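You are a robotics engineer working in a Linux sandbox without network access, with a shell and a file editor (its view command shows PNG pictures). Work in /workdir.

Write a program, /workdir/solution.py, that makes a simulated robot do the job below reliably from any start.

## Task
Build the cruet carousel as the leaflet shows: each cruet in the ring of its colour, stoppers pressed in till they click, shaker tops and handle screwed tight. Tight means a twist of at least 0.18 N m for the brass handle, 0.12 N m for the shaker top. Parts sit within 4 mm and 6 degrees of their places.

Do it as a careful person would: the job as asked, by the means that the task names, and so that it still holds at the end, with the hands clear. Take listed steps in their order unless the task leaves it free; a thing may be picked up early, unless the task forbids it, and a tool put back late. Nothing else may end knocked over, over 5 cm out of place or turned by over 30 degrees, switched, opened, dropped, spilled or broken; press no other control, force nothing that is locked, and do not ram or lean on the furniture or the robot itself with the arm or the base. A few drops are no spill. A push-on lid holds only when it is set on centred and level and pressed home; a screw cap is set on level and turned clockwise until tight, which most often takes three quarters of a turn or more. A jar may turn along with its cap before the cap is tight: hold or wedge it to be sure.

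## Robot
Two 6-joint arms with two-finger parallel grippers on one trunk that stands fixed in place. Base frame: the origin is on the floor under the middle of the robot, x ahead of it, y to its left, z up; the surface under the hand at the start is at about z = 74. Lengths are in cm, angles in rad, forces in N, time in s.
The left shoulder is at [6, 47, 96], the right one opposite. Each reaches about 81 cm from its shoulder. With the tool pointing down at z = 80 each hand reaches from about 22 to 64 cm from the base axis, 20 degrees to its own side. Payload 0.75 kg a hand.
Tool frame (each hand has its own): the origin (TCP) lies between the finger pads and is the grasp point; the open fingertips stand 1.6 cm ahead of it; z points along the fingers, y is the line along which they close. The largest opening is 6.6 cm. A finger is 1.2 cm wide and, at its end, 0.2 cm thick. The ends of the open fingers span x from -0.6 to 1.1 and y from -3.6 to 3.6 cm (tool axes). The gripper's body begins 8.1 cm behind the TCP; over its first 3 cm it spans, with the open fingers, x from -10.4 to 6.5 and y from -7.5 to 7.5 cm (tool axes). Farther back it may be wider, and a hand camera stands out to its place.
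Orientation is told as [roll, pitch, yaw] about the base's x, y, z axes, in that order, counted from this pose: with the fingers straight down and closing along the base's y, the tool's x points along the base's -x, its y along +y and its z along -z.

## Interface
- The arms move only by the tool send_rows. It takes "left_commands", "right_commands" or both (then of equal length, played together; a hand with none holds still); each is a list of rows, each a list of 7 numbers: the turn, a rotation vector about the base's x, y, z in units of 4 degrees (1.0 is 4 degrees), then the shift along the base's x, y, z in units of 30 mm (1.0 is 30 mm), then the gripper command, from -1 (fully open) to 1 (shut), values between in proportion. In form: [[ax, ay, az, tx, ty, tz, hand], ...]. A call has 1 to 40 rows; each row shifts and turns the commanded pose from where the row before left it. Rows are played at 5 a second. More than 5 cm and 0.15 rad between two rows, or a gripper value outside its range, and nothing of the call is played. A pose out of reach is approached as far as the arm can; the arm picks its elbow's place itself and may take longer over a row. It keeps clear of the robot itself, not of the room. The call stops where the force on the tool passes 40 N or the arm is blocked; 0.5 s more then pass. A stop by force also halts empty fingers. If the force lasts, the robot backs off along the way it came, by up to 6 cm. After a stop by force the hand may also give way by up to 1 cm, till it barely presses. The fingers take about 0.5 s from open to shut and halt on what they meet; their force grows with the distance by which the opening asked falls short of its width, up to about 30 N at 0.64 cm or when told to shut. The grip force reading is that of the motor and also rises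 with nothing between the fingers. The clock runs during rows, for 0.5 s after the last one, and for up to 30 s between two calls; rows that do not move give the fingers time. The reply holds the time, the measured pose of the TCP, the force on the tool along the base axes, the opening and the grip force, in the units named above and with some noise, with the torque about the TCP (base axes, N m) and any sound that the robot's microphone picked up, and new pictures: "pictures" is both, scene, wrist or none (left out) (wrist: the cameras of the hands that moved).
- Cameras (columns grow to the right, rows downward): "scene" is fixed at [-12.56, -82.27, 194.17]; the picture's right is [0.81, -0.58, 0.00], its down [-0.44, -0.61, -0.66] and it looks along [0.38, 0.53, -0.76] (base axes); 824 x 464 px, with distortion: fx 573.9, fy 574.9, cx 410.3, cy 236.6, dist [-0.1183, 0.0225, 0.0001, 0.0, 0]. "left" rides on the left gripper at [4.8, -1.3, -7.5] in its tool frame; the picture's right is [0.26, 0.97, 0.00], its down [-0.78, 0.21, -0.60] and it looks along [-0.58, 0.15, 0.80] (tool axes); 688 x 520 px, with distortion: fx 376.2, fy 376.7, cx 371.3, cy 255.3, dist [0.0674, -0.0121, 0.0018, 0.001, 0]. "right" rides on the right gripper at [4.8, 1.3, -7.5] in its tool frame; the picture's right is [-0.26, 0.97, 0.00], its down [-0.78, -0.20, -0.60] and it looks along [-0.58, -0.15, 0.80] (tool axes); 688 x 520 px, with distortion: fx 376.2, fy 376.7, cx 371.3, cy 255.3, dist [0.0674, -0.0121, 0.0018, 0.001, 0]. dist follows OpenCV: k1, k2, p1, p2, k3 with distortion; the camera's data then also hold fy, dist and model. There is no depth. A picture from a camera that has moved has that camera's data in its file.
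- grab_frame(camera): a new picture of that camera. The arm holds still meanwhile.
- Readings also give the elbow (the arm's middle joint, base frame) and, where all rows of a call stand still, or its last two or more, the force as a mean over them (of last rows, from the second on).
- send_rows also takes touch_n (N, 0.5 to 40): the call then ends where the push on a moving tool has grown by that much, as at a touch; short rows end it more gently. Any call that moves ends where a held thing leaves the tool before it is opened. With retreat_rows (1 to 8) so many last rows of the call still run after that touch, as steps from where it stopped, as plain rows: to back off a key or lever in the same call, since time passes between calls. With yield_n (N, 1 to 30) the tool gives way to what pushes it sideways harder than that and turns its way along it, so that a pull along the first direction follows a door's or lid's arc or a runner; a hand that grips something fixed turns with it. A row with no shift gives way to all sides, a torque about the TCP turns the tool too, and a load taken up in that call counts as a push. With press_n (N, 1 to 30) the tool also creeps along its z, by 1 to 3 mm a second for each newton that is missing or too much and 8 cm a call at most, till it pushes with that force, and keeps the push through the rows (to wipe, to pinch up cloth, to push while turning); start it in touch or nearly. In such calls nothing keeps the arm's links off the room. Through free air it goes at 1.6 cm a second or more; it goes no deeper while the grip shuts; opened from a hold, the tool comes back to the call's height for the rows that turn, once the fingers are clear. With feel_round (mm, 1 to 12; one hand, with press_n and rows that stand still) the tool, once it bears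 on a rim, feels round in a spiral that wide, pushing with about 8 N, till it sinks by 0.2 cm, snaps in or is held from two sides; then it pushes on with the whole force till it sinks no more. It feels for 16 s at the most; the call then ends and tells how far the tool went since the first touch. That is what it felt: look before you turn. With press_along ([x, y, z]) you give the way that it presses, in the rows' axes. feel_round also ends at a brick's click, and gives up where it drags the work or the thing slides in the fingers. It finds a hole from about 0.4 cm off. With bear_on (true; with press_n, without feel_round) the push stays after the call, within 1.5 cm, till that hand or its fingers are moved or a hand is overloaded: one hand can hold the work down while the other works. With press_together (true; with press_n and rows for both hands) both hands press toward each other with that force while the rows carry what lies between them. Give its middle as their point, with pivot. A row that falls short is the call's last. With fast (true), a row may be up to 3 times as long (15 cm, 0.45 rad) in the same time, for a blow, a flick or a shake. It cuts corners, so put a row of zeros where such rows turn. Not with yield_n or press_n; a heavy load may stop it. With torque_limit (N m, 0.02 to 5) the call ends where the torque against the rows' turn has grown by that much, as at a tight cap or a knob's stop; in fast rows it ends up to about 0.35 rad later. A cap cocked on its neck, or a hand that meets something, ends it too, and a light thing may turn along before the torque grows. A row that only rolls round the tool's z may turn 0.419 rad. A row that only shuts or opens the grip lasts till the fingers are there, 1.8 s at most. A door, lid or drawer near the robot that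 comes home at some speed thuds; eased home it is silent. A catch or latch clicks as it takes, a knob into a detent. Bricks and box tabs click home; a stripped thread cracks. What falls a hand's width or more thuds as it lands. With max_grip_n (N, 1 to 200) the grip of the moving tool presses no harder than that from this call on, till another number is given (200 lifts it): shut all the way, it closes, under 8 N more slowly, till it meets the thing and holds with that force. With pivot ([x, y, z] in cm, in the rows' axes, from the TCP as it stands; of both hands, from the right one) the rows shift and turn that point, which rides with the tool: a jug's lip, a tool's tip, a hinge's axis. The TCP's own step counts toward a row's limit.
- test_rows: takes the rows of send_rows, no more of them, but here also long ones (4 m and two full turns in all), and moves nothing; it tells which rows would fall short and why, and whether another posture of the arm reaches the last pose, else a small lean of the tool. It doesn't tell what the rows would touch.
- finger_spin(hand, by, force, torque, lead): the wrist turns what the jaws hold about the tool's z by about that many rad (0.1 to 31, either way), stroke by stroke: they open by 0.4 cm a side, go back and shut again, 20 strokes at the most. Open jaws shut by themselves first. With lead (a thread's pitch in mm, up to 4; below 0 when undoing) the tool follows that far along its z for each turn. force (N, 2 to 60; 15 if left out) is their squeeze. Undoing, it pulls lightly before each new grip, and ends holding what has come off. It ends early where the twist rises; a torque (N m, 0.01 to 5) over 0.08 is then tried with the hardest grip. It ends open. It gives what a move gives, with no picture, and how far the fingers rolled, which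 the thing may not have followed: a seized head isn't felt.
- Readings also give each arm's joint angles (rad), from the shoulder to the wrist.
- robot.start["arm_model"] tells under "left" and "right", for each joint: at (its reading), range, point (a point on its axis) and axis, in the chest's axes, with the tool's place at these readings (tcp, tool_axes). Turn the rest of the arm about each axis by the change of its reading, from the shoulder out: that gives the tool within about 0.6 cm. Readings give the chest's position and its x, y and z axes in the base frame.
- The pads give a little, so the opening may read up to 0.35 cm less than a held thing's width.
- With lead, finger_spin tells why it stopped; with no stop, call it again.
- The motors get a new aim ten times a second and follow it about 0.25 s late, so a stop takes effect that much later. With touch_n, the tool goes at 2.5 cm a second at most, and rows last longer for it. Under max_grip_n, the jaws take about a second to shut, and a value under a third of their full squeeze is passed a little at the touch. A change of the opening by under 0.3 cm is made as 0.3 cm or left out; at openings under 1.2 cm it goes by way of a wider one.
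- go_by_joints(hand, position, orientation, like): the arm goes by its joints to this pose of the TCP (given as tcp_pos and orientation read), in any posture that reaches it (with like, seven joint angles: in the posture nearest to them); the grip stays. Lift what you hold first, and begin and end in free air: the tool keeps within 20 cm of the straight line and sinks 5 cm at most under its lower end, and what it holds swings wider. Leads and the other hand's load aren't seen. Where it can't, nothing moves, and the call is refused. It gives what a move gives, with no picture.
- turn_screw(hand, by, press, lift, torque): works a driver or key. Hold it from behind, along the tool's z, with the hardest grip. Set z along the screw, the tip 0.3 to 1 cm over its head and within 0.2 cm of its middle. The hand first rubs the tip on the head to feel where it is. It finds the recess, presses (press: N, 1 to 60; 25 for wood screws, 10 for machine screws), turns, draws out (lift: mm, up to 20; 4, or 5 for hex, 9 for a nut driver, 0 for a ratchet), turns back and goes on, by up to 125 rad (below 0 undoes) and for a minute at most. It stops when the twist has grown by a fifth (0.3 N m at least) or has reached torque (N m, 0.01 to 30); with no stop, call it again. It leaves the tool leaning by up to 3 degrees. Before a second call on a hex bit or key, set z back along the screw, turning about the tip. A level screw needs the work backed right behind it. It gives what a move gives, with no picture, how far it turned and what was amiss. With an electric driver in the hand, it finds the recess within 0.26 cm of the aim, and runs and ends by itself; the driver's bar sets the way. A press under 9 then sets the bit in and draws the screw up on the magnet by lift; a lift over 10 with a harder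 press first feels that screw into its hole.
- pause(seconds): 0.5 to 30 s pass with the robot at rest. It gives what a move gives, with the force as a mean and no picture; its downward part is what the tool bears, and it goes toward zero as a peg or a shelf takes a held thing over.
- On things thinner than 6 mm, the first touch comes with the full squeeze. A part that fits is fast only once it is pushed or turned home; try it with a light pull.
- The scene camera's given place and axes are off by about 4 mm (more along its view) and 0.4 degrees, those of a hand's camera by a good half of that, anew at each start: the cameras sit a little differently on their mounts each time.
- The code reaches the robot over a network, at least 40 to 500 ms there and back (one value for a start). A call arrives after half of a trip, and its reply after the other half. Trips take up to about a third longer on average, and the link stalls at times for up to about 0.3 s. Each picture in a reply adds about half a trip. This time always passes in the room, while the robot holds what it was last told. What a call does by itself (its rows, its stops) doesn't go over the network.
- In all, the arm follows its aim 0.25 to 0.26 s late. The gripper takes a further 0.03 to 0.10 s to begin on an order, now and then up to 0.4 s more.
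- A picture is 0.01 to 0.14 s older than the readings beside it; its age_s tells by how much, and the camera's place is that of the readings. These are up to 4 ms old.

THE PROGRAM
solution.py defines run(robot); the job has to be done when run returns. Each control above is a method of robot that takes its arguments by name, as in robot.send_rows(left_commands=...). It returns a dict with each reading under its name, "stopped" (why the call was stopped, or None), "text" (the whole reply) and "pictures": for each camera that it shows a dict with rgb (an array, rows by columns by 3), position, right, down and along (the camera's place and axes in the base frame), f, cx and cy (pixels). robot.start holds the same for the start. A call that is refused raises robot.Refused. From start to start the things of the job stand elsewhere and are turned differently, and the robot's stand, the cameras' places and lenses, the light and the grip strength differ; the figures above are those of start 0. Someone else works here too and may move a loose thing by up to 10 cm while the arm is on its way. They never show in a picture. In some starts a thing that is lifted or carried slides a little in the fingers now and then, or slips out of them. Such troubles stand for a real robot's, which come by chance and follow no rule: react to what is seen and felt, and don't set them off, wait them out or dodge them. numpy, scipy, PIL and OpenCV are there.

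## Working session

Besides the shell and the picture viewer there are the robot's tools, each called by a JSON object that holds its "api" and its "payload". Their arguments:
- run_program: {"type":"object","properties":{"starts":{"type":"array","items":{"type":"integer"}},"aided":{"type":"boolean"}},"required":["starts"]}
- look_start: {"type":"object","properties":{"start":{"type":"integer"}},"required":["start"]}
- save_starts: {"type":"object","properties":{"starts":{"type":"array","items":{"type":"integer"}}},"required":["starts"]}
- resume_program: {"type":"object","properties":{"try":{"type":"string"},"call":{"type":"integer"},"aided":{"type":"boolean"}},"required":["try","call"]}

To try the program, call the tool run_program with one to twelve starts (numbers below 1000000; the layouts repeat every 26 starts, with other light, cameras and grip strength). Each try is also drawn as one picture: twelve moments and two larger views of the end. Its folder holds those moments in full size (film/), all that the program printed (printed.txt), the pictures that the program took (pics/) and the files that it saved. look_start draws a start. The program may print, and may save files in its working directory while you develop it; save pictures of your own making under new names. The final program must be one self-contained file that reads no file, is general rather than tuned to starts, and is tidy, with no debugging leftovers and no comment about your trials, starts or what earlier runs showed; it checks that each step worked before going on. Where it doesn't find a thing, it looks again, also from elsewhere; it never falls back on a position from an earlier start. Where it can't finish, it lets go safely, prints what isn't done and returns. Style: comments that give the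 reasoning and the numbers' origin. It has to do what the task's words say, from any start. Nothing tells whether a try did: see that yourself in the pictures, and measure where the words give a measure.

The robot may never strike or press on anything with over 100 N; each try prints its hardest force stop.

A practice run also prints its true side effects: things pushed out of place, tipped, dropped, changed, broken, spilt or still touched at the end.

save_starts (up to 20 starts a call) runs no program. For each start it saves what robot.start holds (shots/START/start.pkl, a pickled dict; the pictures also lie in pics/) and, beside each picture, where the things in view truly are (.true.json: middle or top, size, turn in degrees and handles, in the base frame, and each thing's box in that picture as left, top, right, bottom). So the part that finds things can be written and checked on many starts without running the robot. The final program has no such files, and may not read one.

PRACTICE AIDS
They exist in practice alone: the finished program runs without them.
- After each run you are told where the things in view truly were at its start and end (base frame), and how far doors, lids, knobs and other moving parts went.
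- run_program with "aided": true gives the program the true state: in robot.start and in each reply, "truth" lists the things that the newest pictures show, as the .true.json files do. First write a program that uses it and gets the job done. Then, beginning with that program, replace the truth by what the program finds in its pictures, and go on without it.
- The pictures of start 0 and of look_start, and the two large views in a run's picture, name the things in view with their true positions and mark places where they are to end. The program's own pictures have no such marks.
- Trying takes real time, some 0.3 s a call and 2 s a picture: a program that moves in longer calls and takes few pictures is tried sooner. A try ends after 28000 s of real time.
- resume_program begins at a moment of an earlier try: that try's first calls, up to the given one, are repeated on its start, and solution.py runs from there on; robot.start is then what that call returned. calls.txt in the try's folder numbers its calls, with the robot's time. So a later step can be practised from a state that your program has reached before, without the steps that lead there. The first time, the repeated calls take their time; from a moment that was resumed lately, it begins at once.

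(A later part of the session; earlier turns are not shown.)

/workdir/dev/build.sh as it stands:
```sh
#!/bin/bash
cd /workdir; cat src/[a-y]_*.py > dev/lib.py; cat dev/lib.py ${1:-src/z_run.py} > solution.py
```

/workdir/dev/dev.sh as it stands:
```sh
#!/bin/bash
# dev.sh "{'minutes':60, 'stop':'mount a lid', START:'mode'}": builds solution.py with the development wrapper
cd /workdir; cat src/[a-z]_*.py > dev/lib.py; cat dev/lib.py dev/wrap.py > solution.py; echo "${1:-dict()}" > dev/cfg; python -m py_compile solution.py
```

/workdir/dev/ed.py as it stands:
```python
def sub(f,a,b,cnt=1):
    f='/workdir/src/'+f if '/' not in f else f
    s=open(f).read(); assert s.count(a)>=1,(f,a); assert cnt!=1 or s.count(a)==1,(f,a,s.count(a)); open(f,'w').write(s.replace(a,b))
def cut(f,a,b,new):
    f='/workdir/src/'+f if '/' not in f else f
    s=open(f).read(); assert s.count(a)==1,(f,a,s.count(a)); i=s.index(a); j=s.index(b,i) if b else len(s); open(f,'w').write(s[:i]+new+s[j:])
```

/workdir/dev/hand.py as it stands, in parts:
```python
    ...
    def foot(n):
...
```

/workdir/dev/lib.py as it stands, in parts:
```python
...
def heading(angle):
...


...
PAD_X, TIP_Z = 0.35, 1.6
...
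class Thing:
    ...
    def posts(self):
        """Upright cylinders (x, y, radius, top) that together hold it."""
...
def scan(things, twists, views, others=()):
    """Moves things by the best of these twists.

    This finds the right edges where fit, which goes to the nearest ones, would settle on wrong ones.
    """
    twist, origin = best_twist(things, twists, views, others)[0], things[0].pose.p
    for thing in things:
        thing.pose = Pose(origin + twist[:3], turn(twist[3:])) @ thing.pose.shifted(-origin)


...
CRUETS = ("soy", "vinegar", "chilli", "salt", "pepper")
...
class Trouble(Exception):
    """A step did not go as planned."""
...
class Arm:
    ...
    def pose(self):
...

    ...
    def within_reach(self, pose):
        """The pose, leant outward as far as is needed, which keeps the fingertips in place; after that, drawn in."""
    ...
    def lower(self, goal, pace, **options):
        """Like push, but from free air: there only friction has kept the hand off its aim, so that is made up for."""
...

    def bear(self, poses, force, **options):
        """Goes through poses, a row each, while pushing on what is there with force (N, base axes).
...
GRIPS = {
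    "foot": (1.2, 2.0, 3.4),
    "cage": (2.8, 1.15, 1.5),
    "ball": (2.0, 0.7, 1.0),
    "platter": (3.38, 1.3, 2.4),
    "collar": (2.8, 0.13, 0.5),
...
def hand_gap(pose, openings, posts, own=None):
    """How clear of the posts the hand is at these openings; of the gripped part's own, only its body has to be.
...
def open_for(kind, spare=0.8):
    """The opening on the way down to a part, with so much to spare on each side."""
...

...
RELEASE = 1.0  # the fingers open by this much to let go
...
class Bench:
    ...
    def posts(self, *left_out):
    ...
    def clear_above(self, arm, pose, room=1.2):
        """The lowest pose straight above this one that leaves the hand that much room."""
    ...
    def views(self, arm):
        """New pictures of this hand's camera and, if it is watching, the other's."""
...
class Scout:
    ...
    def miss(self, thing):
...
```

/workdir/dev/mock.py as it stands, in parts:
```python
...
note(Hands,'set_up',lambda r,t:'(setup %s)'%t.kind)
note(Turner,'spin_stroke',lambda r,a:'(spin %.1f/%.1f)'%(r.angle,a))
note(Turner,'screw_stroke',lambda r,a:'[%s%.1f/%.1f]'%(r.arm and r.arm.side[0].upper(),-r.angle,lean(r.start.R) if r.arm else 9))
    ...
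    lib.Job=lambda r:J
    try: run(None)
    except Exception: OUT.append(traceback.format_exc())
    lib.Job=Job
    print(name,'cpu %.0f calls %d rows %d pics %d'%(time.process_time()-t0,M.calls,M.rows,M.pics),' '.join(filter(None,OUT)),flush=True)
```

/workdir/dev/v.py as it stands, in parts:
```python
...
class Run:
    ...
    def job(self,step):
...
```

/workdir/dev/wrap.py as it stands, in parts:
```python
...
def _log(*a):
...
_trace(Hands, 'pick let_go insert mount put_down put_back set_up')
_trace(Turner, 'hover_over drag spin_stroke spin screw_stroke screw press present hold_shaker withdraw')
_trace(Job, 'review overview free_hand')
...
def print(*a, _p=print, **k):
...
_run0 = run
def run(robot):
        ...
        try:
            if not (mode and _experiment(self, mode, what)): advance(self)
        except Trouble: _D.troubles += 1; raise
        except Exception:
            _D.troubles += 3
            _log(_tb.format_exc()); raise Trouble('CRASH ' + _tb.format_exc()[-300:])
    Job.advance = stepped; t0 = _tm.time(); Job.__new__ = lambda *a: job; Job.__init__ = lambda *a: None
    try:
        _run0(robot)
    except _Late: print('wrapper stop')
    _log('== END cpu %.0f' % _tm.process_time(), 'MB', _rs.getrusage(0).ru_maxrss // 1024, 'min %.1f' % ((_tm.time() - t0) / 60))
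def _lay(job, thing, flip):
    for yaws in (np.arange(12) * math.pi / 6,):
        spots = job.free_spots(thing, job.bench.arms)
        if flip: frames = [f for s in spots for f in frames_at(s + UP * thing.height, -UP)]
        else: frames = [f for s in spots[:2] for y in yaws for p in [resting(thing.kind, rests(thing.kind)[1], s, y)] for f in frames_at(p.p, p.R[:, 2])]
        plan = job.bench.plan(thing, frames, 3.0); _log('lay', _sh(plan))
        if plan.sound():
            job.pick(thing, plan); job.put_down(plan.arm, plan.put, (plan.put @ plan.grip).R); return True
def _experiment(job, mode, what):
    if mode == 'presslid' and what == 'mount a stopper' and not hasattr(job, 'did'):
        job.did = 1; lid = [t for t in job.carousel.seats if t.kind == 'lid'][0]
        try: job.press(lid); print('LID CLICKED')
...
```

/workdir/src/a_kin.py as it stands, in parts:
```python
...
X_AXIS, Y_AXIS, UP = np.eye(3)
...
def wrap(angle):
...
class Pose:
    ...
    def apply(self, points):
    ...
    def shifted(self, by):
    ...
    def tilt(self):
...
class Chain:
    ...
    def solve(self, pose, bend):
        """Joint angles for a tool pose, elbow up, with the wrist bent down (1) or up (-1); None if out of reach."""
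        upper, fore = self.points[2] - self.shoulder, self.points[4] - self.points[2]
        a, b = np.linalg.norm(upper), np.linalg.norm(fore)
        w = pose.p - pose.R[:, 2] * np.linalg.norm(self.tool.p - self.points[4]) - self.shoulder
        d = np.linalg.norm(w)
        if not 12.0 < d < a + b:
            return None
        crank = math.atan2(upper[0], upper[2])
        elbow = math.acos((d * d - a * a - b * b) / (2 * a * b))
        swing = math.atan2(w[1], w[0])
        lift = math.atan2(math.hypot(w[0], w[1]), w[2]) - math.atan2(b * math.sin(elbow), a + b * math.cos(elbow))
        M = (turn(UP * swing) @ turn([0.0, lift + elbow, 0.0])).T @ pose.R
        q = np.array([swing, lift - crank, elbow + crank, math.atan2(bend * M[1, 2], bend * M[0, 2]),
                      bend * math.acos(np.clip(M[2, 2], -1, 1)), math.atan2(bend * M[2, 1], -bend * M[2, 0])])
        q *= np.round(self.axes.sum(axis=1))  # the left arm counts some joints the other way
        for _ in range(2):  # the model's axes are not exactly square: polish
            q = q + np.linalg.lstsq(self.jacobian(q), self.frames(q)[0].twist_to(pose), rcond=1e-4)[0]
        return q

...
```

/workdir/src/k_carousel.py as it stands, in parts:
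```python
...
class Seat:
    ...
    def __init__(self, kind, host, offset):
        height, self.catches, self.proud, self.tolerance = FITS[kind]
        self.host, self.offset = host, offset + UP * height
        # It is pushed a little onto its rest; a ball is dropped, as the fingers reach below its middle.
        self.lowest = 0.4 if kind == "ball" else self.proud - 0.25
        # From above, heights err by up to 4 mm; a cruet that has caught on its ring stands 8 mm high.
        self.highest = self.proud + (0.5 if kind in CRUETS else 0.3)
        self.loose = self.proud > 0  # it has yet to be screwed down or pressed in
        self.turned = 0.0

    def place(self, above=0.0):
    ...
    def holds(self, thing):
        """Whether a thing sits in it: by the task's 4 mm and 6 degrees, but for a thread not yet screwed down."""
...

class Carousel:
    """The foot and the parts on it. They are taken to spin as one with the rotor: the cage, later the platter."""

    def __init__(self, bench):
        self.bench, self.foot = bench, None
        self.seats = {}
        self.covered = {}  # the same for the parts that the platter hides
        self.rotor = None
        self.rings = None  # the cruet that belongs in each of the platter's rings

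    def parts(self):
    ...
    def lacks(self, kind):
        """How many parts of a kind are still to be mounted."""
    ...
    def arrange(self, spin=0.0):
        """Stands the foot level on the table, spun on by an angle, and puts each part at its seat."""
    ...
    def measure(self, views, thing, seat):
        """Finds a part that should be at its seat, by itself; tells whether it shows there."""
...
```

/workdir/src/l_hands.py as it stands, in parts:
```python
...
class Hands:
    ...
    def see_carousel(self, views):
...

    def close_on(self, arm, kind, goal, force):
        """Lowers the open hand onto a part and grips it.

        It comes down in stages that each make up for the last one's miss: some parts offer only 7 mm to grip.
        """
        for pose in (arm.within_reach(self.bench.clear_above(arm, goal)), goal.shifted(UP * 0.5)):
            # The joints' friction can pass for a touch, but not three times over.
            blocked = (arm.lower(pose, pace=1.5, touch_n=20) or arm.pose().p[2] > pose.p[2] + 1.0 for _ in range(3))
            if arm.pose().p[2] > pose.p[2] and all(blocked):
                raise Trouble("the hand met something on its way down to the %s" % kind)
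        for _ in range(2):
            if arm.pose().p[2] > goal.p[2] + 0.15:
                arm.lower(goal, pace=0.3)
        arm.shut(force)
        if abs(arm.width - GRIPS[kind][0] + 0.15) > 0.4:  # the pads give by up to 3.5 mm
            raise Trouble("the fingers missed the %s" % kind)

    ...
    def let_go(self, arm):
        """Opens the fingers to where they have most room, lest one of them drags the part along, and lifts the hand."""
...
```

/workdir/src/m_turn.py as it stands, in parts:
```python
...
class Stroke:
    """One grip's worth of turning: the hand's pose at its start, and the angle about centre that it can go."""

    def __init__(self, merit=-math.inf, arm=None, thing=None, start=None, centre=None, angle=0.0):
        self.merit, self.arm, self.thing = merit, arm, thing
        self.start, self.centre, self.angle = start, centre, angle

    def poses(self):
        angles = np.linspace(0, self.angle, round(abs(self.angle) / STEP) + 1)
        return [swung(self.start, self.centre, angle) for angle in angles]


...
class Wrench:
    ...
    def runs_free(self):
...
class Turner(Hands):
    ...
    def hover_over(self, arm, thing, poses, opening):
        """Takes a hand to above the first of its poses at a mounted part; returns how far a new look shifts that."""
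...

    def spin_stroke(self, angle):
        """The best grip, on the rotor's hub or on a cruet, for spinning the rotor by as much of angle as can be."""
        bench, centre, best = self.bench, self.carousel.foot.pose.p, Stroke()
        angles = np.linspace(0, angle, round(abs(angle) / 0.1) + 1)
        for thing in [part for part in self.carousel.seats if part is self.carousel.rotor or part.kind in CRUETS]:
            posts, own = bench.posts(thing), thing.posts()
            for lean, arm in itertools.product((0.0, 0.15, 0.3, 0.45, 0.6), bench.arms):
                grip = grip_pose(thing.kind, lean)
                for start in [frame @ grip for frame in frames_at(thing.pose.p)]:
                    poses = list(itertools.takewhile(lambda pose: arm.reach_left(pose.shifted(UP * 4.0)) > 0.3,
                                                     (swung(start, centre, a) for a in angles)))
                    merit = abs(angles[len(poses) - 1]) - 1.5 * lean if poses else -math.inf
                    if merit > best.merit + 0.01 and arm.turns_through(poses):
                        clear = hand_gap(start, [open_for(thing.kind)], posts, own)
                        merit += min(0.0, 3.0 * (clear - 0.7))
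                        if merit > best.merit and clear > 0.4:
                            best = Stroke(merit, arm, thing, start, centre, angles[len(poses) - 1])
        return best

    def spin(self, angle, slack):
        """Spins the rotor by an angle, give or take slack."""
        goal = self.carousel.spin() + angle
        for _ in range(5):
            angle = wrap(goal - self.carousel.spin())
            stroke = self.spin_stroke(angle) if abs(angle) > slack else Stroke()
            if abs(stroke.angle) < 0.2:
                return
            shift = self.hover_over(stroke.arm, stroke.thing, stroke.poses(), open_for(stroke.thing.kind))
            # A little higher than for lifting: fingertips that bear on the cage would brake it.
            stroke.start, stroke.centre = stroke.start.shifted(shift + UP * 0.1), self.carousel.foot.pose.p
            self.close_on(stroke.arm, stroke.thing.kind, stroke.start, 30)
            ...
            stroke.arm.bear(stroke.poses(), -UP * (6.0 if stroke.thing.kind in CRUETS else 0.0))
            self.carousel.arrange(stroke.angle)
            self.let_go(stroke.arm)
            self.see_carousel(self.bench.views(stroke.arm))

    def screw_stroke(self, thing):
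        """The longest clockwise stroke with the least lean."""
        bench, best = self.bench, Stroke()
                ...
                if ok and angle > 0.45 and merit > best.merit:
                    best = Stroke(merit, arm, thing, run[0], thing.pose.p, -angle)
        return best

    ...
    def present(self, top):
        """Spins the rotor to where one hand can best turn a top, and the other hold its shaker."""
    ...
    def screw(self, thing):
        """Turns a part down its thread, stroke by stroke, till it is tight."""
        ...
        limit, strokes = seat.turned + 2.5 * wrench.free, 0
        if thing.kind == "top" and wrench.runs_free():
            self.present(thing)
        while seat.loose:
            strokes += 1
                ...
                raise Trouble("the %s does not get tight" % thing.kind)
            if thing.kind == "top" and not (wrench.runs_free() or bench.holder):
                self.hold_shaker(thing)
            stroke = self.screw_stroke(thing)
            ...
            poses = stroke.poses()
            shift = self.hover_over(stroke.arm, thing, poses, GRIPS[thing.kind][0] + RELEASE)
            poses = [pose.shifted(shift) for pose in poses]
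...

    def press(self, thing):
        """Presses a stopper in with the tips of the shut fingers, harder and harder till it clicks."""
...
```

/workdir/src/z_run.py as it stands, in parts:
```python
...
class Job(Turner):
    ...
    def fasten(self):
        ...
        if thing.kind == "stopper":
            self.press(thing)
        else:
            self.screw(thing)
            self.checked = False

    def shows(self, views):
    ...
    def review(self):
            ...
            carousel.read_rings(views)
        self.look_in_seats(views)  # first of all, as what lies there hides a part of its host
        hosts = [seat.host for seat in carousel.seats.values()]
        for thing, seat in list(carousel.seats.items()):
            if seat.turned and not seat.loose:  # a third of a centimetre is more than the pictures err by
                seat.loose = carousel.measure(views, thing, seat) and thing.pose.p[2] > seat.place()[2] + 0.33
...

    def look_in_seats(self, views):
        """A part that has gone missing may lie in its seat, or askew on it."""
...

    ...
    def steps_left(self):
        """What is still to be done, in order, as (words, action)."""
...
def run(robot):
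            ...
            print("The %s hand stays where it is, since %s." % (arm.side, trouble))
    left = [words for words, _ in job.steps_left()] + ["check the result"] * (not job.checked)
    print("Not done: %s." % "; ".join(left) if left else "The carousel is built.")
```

```bash
cd /workdir/dev; cat > /tmp/e1.py <<'E'
from ed import *
cut('l_hands.py','    def close_on(self, arm, kind, goal, force):','        for _ in range(2):\n            if arm.pose().p[2] > goal.p[2] + 0.15:','''    def come_down(self, arm, pose):
        """Lowers the empty hand. The joints' friction can pass for a touch, but not three times over."""
        blocked = (arm.lower(pose, pace=1.5, touch_n=20) or arm.pose().p[2] > pose.p[2] + 1.0 for _ in range(3))
        if arm.pose().p[2] > pose.p[2] and all(blocked):
            raise Trouble("the %s hand met something on its way down" % arm.side)

    def close_on(self, arm, kind, goal, force):
        """Lowers the open hand onto a part and grips it.

        It comes down in stages that each make up for the last one's miss: some parts offer only 7 mm to grip.
        """
        over = arm.within_reach(self.bench.clear_above(arm, goal))
        self.come_down(arm, over)
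        for _ in range(2):  # with as little as 5 mm to spare, a finger that comes down at a slant lands on the part
            if np.linalg.norm((arm.pose().apply(UP * TIP_Z) - over.apply(UP * TIP_Z))[:2]) > 0.35:
                arm.lower(over, pace=1.0)
        self.come_down(arm, goal.shifted(UP * 0.5))
''')
sub('m_turn.py','''    def spin_stroke(self, angle):
        """The best grip, on the rotor's hub or on a cruet, for spinning the rotor by as much of angle as can be."""
''','''    def spin_stroke(self, angle, things):
        """The best grip on one of these things for spinning the rotor by as much of angle as can be."""
''')
sub('m_turn.py','''        for thing in [part for part in self.carousel.seats if part is self.carousel.rotor or part.kind in CRUETS]:
''','''        for thing in things:
''')
cut('m_turn.py','    def spin(self, angle, slack):','    def screw_stroke','''    def carry(self, stroke, push):
        """Grips a part that spins with the rotor and takes it through a stroke, bearing down on it by push (N)."""
        arm, thing = stroke.arm, stroke.thing
        shift = self.hover_over(arm, thing, stroke.poses(), open_for(thing.kind))
        # A little higher than for lifting: fingertips that bear on the cage would brake it.
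        stroke.start, stroke.centre = stroke.start.shifted(shift + UP * 0.1), self.carousel.foot.pose.p
        self.close_on(arm, thing.kind, stroke.start, 30)
        stroke.start.p[2] = arm.pose().p[2]  # a hand that has come down too far must not lift the part
        arm.bear(stroke.poses(), -UP * push)
        self.carousel.arrange(stroke.angle)
        self.let_go(arm)
        self.see_carousel(self.bench.views(arm))

    def spin(self, angle, slack):
        """Spins the rotor by an angle, give or take slack: by its hub, or by a cruet on it."""
        carousel = self.carousel
        goal = carousel.spin() + angle
        grips = [part for part in carousel.seats if part is carousel.rotor or part.kind in CRUETS]
        for _ in range(5):
            angle = wrap(goal - carousel.spin())
            stroke = self.spin_stroke(angle, grips) if abs(angle) > slack else Stroke()
            if abs(stroke.angle) < 0.2:
                return
            # The hand strays by up to a centimetre on the way round; a push keeps a cruet down in its ring.
            self.carry(stroke, 6.0 if stroke.thing.kind in CRUETS else 0.0)

    def settle(self, cruet):
        """Rights a cruet that leans in its ring: the flat pads set it straight, and a push takes it down."""
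        stroke = self.spin_stroke(0.0, [cruet])
        if stroke.arm is None:
            raise Trouble("there is no room to right the %s" % cruet.kind)
        self.carry(stroke, 10.0)
        self.carousel.seats[cruet].loose = False

''')
sub('m_turn.py','''            self.let_go(stroke.arm)
        seat.proud = 0.0
''','''            self.let_go(stroke.arm)
            if needs_hold():  # the rotor drifts by up to a centimetre in a stroke, which the holder has to know
                self.see_carousel(bench.views(stroke.arm))
        seat.proud = 0.0
''')
sub('m_turn.py','''        if thing.kind == "top" and wrench.runs_free():
            self.present(thing)
''','''
        def needs_hold():
            return thing.kind == "top" and not (wrench.runs_free() or bench.holder)

        if thing.kind == "top" and wrench.runs_free():
            self.present(thing)
''')
sub('m_turn.py','''            if thing.kind == "top" and not (wrench.runs_free() or bench.holder):
                self.hold_shaker''','''            if needs_hold():
                self.hold_shaker''')
sub('z_run.py','''            self.press(thing)
        else:
            self.screw(thing)
            self.checked = False
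''','''            return self.press(thing)
        if thing.kind in CRUETS:
            self.settle(thing)
        else:
            self.screw(thing)
        self.checked = False
''')
cut('z_run.py','''        for thing, seat in list(carousel.seats.items()):
            if seat.turned and not''','''        self.look_in_seats(views)

    def look_in_seats''','''        for thing in list(carousel.seats):
            trapped = thing in hosts or (thing.kind == "collar" and not carousel.lacks("handle"))
            if not (trapped or thing is carousel.rotor):
                self.check(views, thing)
''')
sub('z_run.py','''    def look_in_seats(self, views):''','''    def check(self, views, thing):
        """Measures a mounted part, and notes what has to be done over."""
        seats = self.carousel.seats
        seat = seats[thing]
        seat.shows = self.carousel.measure(views, thing, seat)
        fast = seat.turned > math.pi or (thing.kind == "stopper" and not seat.loose)
        if not (fast or (seat.shows and seat.holds(thing))):
            del seats[thing]
            self.scout.miss(thing)
        elif seat.shows and seat.host.kind in CRUETS and seat.leans(thing):
            seats[seat.host].loose = True
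        elif seat.shows and seat.turned and not (seat.loose or seat.doubted):
            # 3.7 mm is more than the pictures err by; but a thread that has twice been felt to be tight is so.
            seat.loose = seat.doubted = thing.pose.p[2] > seat.place()[2] + 0.37

    def look_in_seats(self, views):''')
sub('z_run.py','''    left = [words for words, _ in job.steps_left()] + ["check the result"] * (not job.checked)
''','''    left = [words for words, _ in job.steps_left()] + ["check the result"] * (not job.checked)
    left += ["make sure of the " + thing.kind for thing, seat in job.carousel.seats.items() if not seat.shows]
''')
sub('k_carousel.py','''        self.loose = self.proud > 0  # it has yet to be screwed down or pressed in
        self.turned = 0.0
''','''        self.loose = self.proud > 0  # it has yet to be screwed down, pressed in or righted
        self.turned = 0.0
        self.shows, self.doubted = True, False  # whether its part showed at the last review; was ever seen too high
''')
sub('k_carousel.py','''

class Carousel:''','''
    def leans(self, thing):
        """Whether a thing is both off to the side and aslant, as it is on a host that leans by 5 degrees or more."""
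        return np.linalg.norm((thing.pose.p - self.place())[:2]) > 0.4 and thing.pose.tilt() > 0.07


class Carousel:''')
E
PYTHONPATH=.:$PYTHONPATH python /tmp/e1.py && diff -r src_old7 ../src | grep -c '^[<>]'; sed -n '/def review/,/def look_in_seats/p' ../src/z_run.py; grep -n "def shifted" -A3 ../src/a_kin.py; grep -n "class Pose" -A8 ../src/a_kin.py; awk 'length>120' ../src/*.py
```

```text
113
    def review(self):
        """Looks the carousel over, and brings the notes on what is mounted up to date."""
        carousel, views = self.carousel, self.overview()
        if carousel.rotor and carousel.rotor.kind == "platter" and not carousel.rings:
            carousel.read_rings(views)
        self.look_in_seats(views)  # first of all, as what lies there hides a part of its host
        hosts = [seat.host for seat in carousel.seats.values()]
        for thing in list(carousel.seats):
            trapped = thing in hosts or (thing.kind == "collar" and not carousel.lacks("handle"))
            if not (trapped or thing is carousel.rotor):
                self.check(views, thing)
        self.look_in_seats(views)

    def check(self, views, thing):
        """Measures a mounted part, and notes what has to be done over."""
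        seats = self.carousel.seats
        seat = seats[thing]
        seat.shows = self.carousel.measure(views, thing, seat)
        fast = seat.turned > math.pi or (thing.kind == "stopper" and not seat.loose)
        if not (fast or (seat.shows and seat.holds(thing))):
            del seats[thing]
            self.scout.miss(thing)
        elif seat.shows and seat.host.kind in CRUETS and seat.leans(thing):
            seats[seat.host].loose = True
        elif seat.shows and seat.turned and not (seat.loose or seat.doubted):
            # 3.7 mm is more than the pictures err by; but a thread that has twice been felt to be tight is so.
            seat.loose = seat.doubted = thing.pose.p[2] > seat.place()[2] + 0.37

    def look_in_seats(self, views):
73:    def shifted(self, by):
74-        return Pose(self.p + by, self.R)
75-
76-    def moved(self, twist):
54:class Pose:
55-    """A place p (cm) and axes R (columns)."""
56-
57-    def __init__(self, p, R=None):
58-        self.p = np.array(p, float)
59-        self.R = np.eye(3) if R is None else np.array(R, float)
60-
61-    def __matmul__(self, other):
62-        return Pose(self.p + self.R @ other.p, self.R @ other.R)
```

```bash
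cd /workdir/dev; cat > /tmp/e2.py <<'E'
from ed import *
sub('m_turn.py','''    """One grip's worth of turning: the hand's pose at its start, and the angle about centre that it can go."""

    def __init__(self, merit=-math.inf, arm=None, thing=None, start=None, centre=None, angle=0.0):
        self.merit, self.arm, self.thing = merit, arm, thing
''','''    """One grip's worth of turning: the hand's opening and pose at its start, and how far round centre it can go."""

    def __init__(self, merit=-math.inf, arm=None, thing=None, opening=None, start=None, centre=None, angle=0.0):
        self.merit, self.arm, self.thing, self.opening = merit, arm, thing, opening
''')
sub('m_turn.py','def spin_stroke(self, angle, things):','def spin_stroke(self, angle, things, spare=0.8):')
sub('m_turn.py','''            posts, own = bench.posts(thing), thing.posts()
            for lean, arm in itertools.product((0.0, 0.15''','''            posts, own, opening = bench.posts(thing), thing.posts(), open_for(thing.kind, spare)
            for lean, arm in itertools.product((0.0, 0.15''')
sub('m_turn.py','clear = hand_gap(start, [open_for(thing.kind)], posts, own)','clear = hand_gap(start, [opening], posts, own)')
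sub('m_turn.py','Stroke(merit, arm, thing, start, centre,','Stroke(merit, arm, thing, opening, start, centre,')
sub('m_turn.py','stroke.poses(), open_for(thing.kind))','stroke.poses(), stroke.opening)')
sub('m_turn.py','self.spin_stroke(0.0, [cruet])','self.spin_stroke(0.0, [cruet], 1.3)')
sub('m_turn.py','Stroke(merit, arm, thing, run[0],','Stroke(merit, arm, thing, opening, run[0],')
sub('m_turn.py','poses, GRIPS[thing.kind][0] + RELEASE)','poses, stroke.opening)')
sub('/workdir/dev/wrap.py','''        _run0(robot)
    except _Late''','''        _run0(robot)
        if mode.startswith('lean'):
            for word in mode.split()[1:]:
                kind, off, ang = word.split(':'); C = job.carousel; cruet = [t for t in C.seats if t.kind == kind][0]
                _log('== LEAN', word)
                try:
                    st = job.spin_stroke(0.0, [cruet]); arm = st.arm
                    g = st.start.shifted(job.hover_over(arm, cruet, st.poses(), st.opening)); job.close_on(arm, kind, g, 30)
                    g = arm.pose(); d = cruet.pose.p - C.foot.pose.p; side = heading(math.atan2(d[1], d[0]) + float(ang)) * float(off)
                    arm.lower(g.shifted(UP * 1.1), pace=0.3); arm.lower(g.shifted(UP * 1.1 + side), pace=0.3); arm.lower(g.shifted(UP * 0.8 + side), pace=0.2)
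                    job.let_go(arm)
                except Trouble as e: print('lean', e)
                job.checked = False; _run0(robot)
    except _Late''')
sub('/workdir/dev/wrap.py',"screw press present","screw press settle present")
sub('/workdir/dev/mock.py',"lambda r,a:'(spin %.1f/%.1f)'%(r.angle,a)","lambda r,a,*b:'(spin %.1f/%.1f)'%(r.angle,a)")
sub('/workdir/dev/mock.py',"    try: run(None)\n","""    try:
        run(None)
        if os.environ.get('LEAN'):
            for t in list(J.carousel.seats):
                if t.kind in CRUETS: J.carousel.seats[t].loose=True; run(None)
""")
E
PYTHONPATH=.:$PYTHONPATH python /tmp/e2.py; ./dev.sh "{'minutes':110,'troubles':6, 78:'lean soy:0.55:0 salt:0.55:1.57 chilli:0.55:3.14', 80:'lean pepper:0.6:3.14 vinegar:0.6:-1.57'}"; (LEAN=1 python mock.py 032.55 032.62 & LEAN=1 python mock.py 032.71 032.57; wait) 2>&1 | cut -c1-1100
```

```text
032.55 cpu 48 calls 760 rows 4948 pics 208 drag[42.76  4.5 ] cagR0.45 balL0.00 balL0.00 balL0.00 balL0.00 (spin -2.2/-2.2) balL0.00 balL0.00 plaL0.15 colL0.00 hanL0.30 [L5.2/0.0] [L5.2/0.0] [L5.2/0.0] [L5.2/0.0] [L5.2/0.0] [L5.2/0.0] [L5.2/0.0] [L5.2/0.0] salR0.30 chiR0.45 (spin -1.7/-1.7) pepR0.15 soyR0.75 (spin -2.5/-2.5) vinR0.60 lidR0.30 stoR0.00 press (setup stopper) stoR0.30 press (spin -2.5/-2.5) topR0.00 [R5.2/0.0] [R5.2/0.0] {R [39. -1.] yaw60 in0.99} [L1.3/0.2] NOWATCH (spin -1.3/-1.3) topR0.00 [R5.2/0.0] [R5.2/0.0] {R [39. -1.] yaw60 in0.99} [L1.3/0.2] NOWATCH 
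   !The carousel is built. (spin 0.0/0.0) 
   !The carousel is built. (spin 0.0/0.0) 
   !The carousel is built. (spin 0.0/0.0) 
   !The carousel is built. (spin 0.0/0.0) 
   !The carousel is built. (spin 0.0/0.0) 
   !The carousel is built.
032.71 cpu 54 calls 801 rows 5030 pics 222 drag[41.92 -0.5 ] cagR0.15 balL0.00 balL0.00 balL0.15 balL0.15 (spin -2.6/-2.6) balL0.00 balL0.00 plaL0.30 colL0.15 hanL0.45 [R2.2/0.3] [R2.2/0.3] [R2.2/0.3] [R2.2/0.3] [R2.2/0.3] [R2.2/0.3] [R2.2/0.3] [R2.0/0.2] [R2.0/0.2] [R2.0/0.2] [R2.0/0.2] [R2.0/0.2] [R2.3/0.3] [R2.4/0.3] [R2.4/0.3] [R2.4/0.3] salR0.15 chiR0.15 (spin -2.0/-2.0) pepR0.00 soyR0.45 (spin -2.5/-2.5) vinR0.30 lidR0.00 stoR0.00 press stoR0.15 press (spin -2.5/-2.5) topR0.00 (spin -1.6/-1.6) [L5.2/0.0] [L5.2/0.0] {L [37.  4.] yaw-60 in0.92} [R1.4/0.3] NOWATCH topR0.00 [R5.2/0.0] [R5.2/0.0] {R [36. -4.] yaw60 in0.89} [L1.3/0.3] NOWATCH 
   !The carousel is built. (spin 0.0/0.0) 
   !The carousel is built. (spin 0.0/0.0) 
   !The carousel is built. (spin 0.0/0.0) 
   !The carousel is built. (spin 0.0/0.0) 
   !The carousel is built. (spin 0.0/0.0) 
   !The carousel is built.
032.62 cpu 56 calls 752 rows 4868 pics 202 drag[38.6  4.5] cagR0.30 balL0.00 balL0.00 balL0.00 balL0.00 balL0.00 balL0.00 plaL0.00 colL0.30<0.3 m0.4> hanL0.00 [L5.2/0.0] [L5.2/0.0] [L5.2/0.0] [L5.2/0.0] [L5.2/0.0] [L5.2/0.0] [L5.2/0.0] [L5.2/0.0] salR0.15 pepR0.15 chiR0.30 (spin 2.2/2.4) vinR0.30 soyR0.60 lidR0.15 stoR0.00 press (setup stopper) (setup stopper) stoR0.30 press (spin -2.3/-2.3) topR0.00 [R5.2/0.0] [R5.2/0.0] {R [35. -1.] yaw75 in0.95} [L1.8/0.1] NOWATCH topR0.15 (spin -1.3/-1.3) [R5.2/0.0] [R5.2/0.0] {R [35. -1.] yaw75 in0.93} [L1.8/0.1] NOWATCH 
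   !The carousel is built. (spin 0.0/0.0) 
   !The carousel is built. (spin 0.0/0.0) 
   !The carousel is built. (spin 0.0/0.0) 
   !The carousel is built. (spin 0.0/0.0) 
   !The carousel is built. (spin 0.0/0.0) 
   !The carousel is built.
032.57 cpu 55 calls 823 rows 5312 pics 230 drag[42.36 -0.5 ] cagR0.30 balL0.00 balL0.00 balL0.00 (spin -2.0/-2.0) balL0.00 balL0.00 (spin -2.1/-2.1) balL0.00 plaL0.15 colL0.15 hanL0.30 [R2.2/0.3] [R2.2/0.3] [R2.2/0.3] [R2.2/0.3] [R2.2/0.3] [R2.2/0.3] [R2.2/0.3] [R2.2/0.3] [R2.2/0.3] [R2.2/0.3] [R2.2/0.3] [R2.2/0.3] [R2.2/0.3] [R2.2/0.3] [R2.2/0.3] [R2.2/0.3] chiR0.00 salR0.00 (spin -1.7/-1.7) pepR0.00 soyR0.30 (spin -2.5/-2.5) vinR0.45 lidR0.15 stoR0.45 press stoR0.60 press (spin -2.5/-2.5) topR0.00 (spin -1.3/-1.3) [L5.2/0.0] [L5.2/0.0] {L [36.  2.] yaw-60 in0.79} [R1.6/0.3] NOWATCH topR0.00 (spin -1.3/-1.3) [L5.2/0.0] [L5.2/0.0] {L [36.  2.] yaw-60 in0.82} [R1.5/0.3] NOWATCH 
   !The carousel is built. (spin 0.0/0.0) 
   !The carousel is built. (spin 0.0/0.0) 
   !The carousel is built. (spin 0.0/0.0) 
   !The carousel is built. (spin 0.0/0.0) 
   !The carousel is built. (spin 0.0/0.0) 
   !The carousel is built.
```

```bash
cd /workdir; cp -r src dev/src_old8; cat dev/cfg; df -h /workdir | tail -1; du -sh runs; free -m
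```

```text
{'minutes':110,'troubles':6, 78:'lean soy:0.55:0 salt:0.55:1.57 chilli:0.55:3.14', 80:'lean pepper:0.6:3.14 vinegar:0.6:-1.57'}
/dev/vda        252G  9.8G   72G  12% /
8.2G	runs
               total        used        free      shared  buff/cache   available
Mem:            3984         397        3394          13         461        3587
Swap:              0           0           0
```

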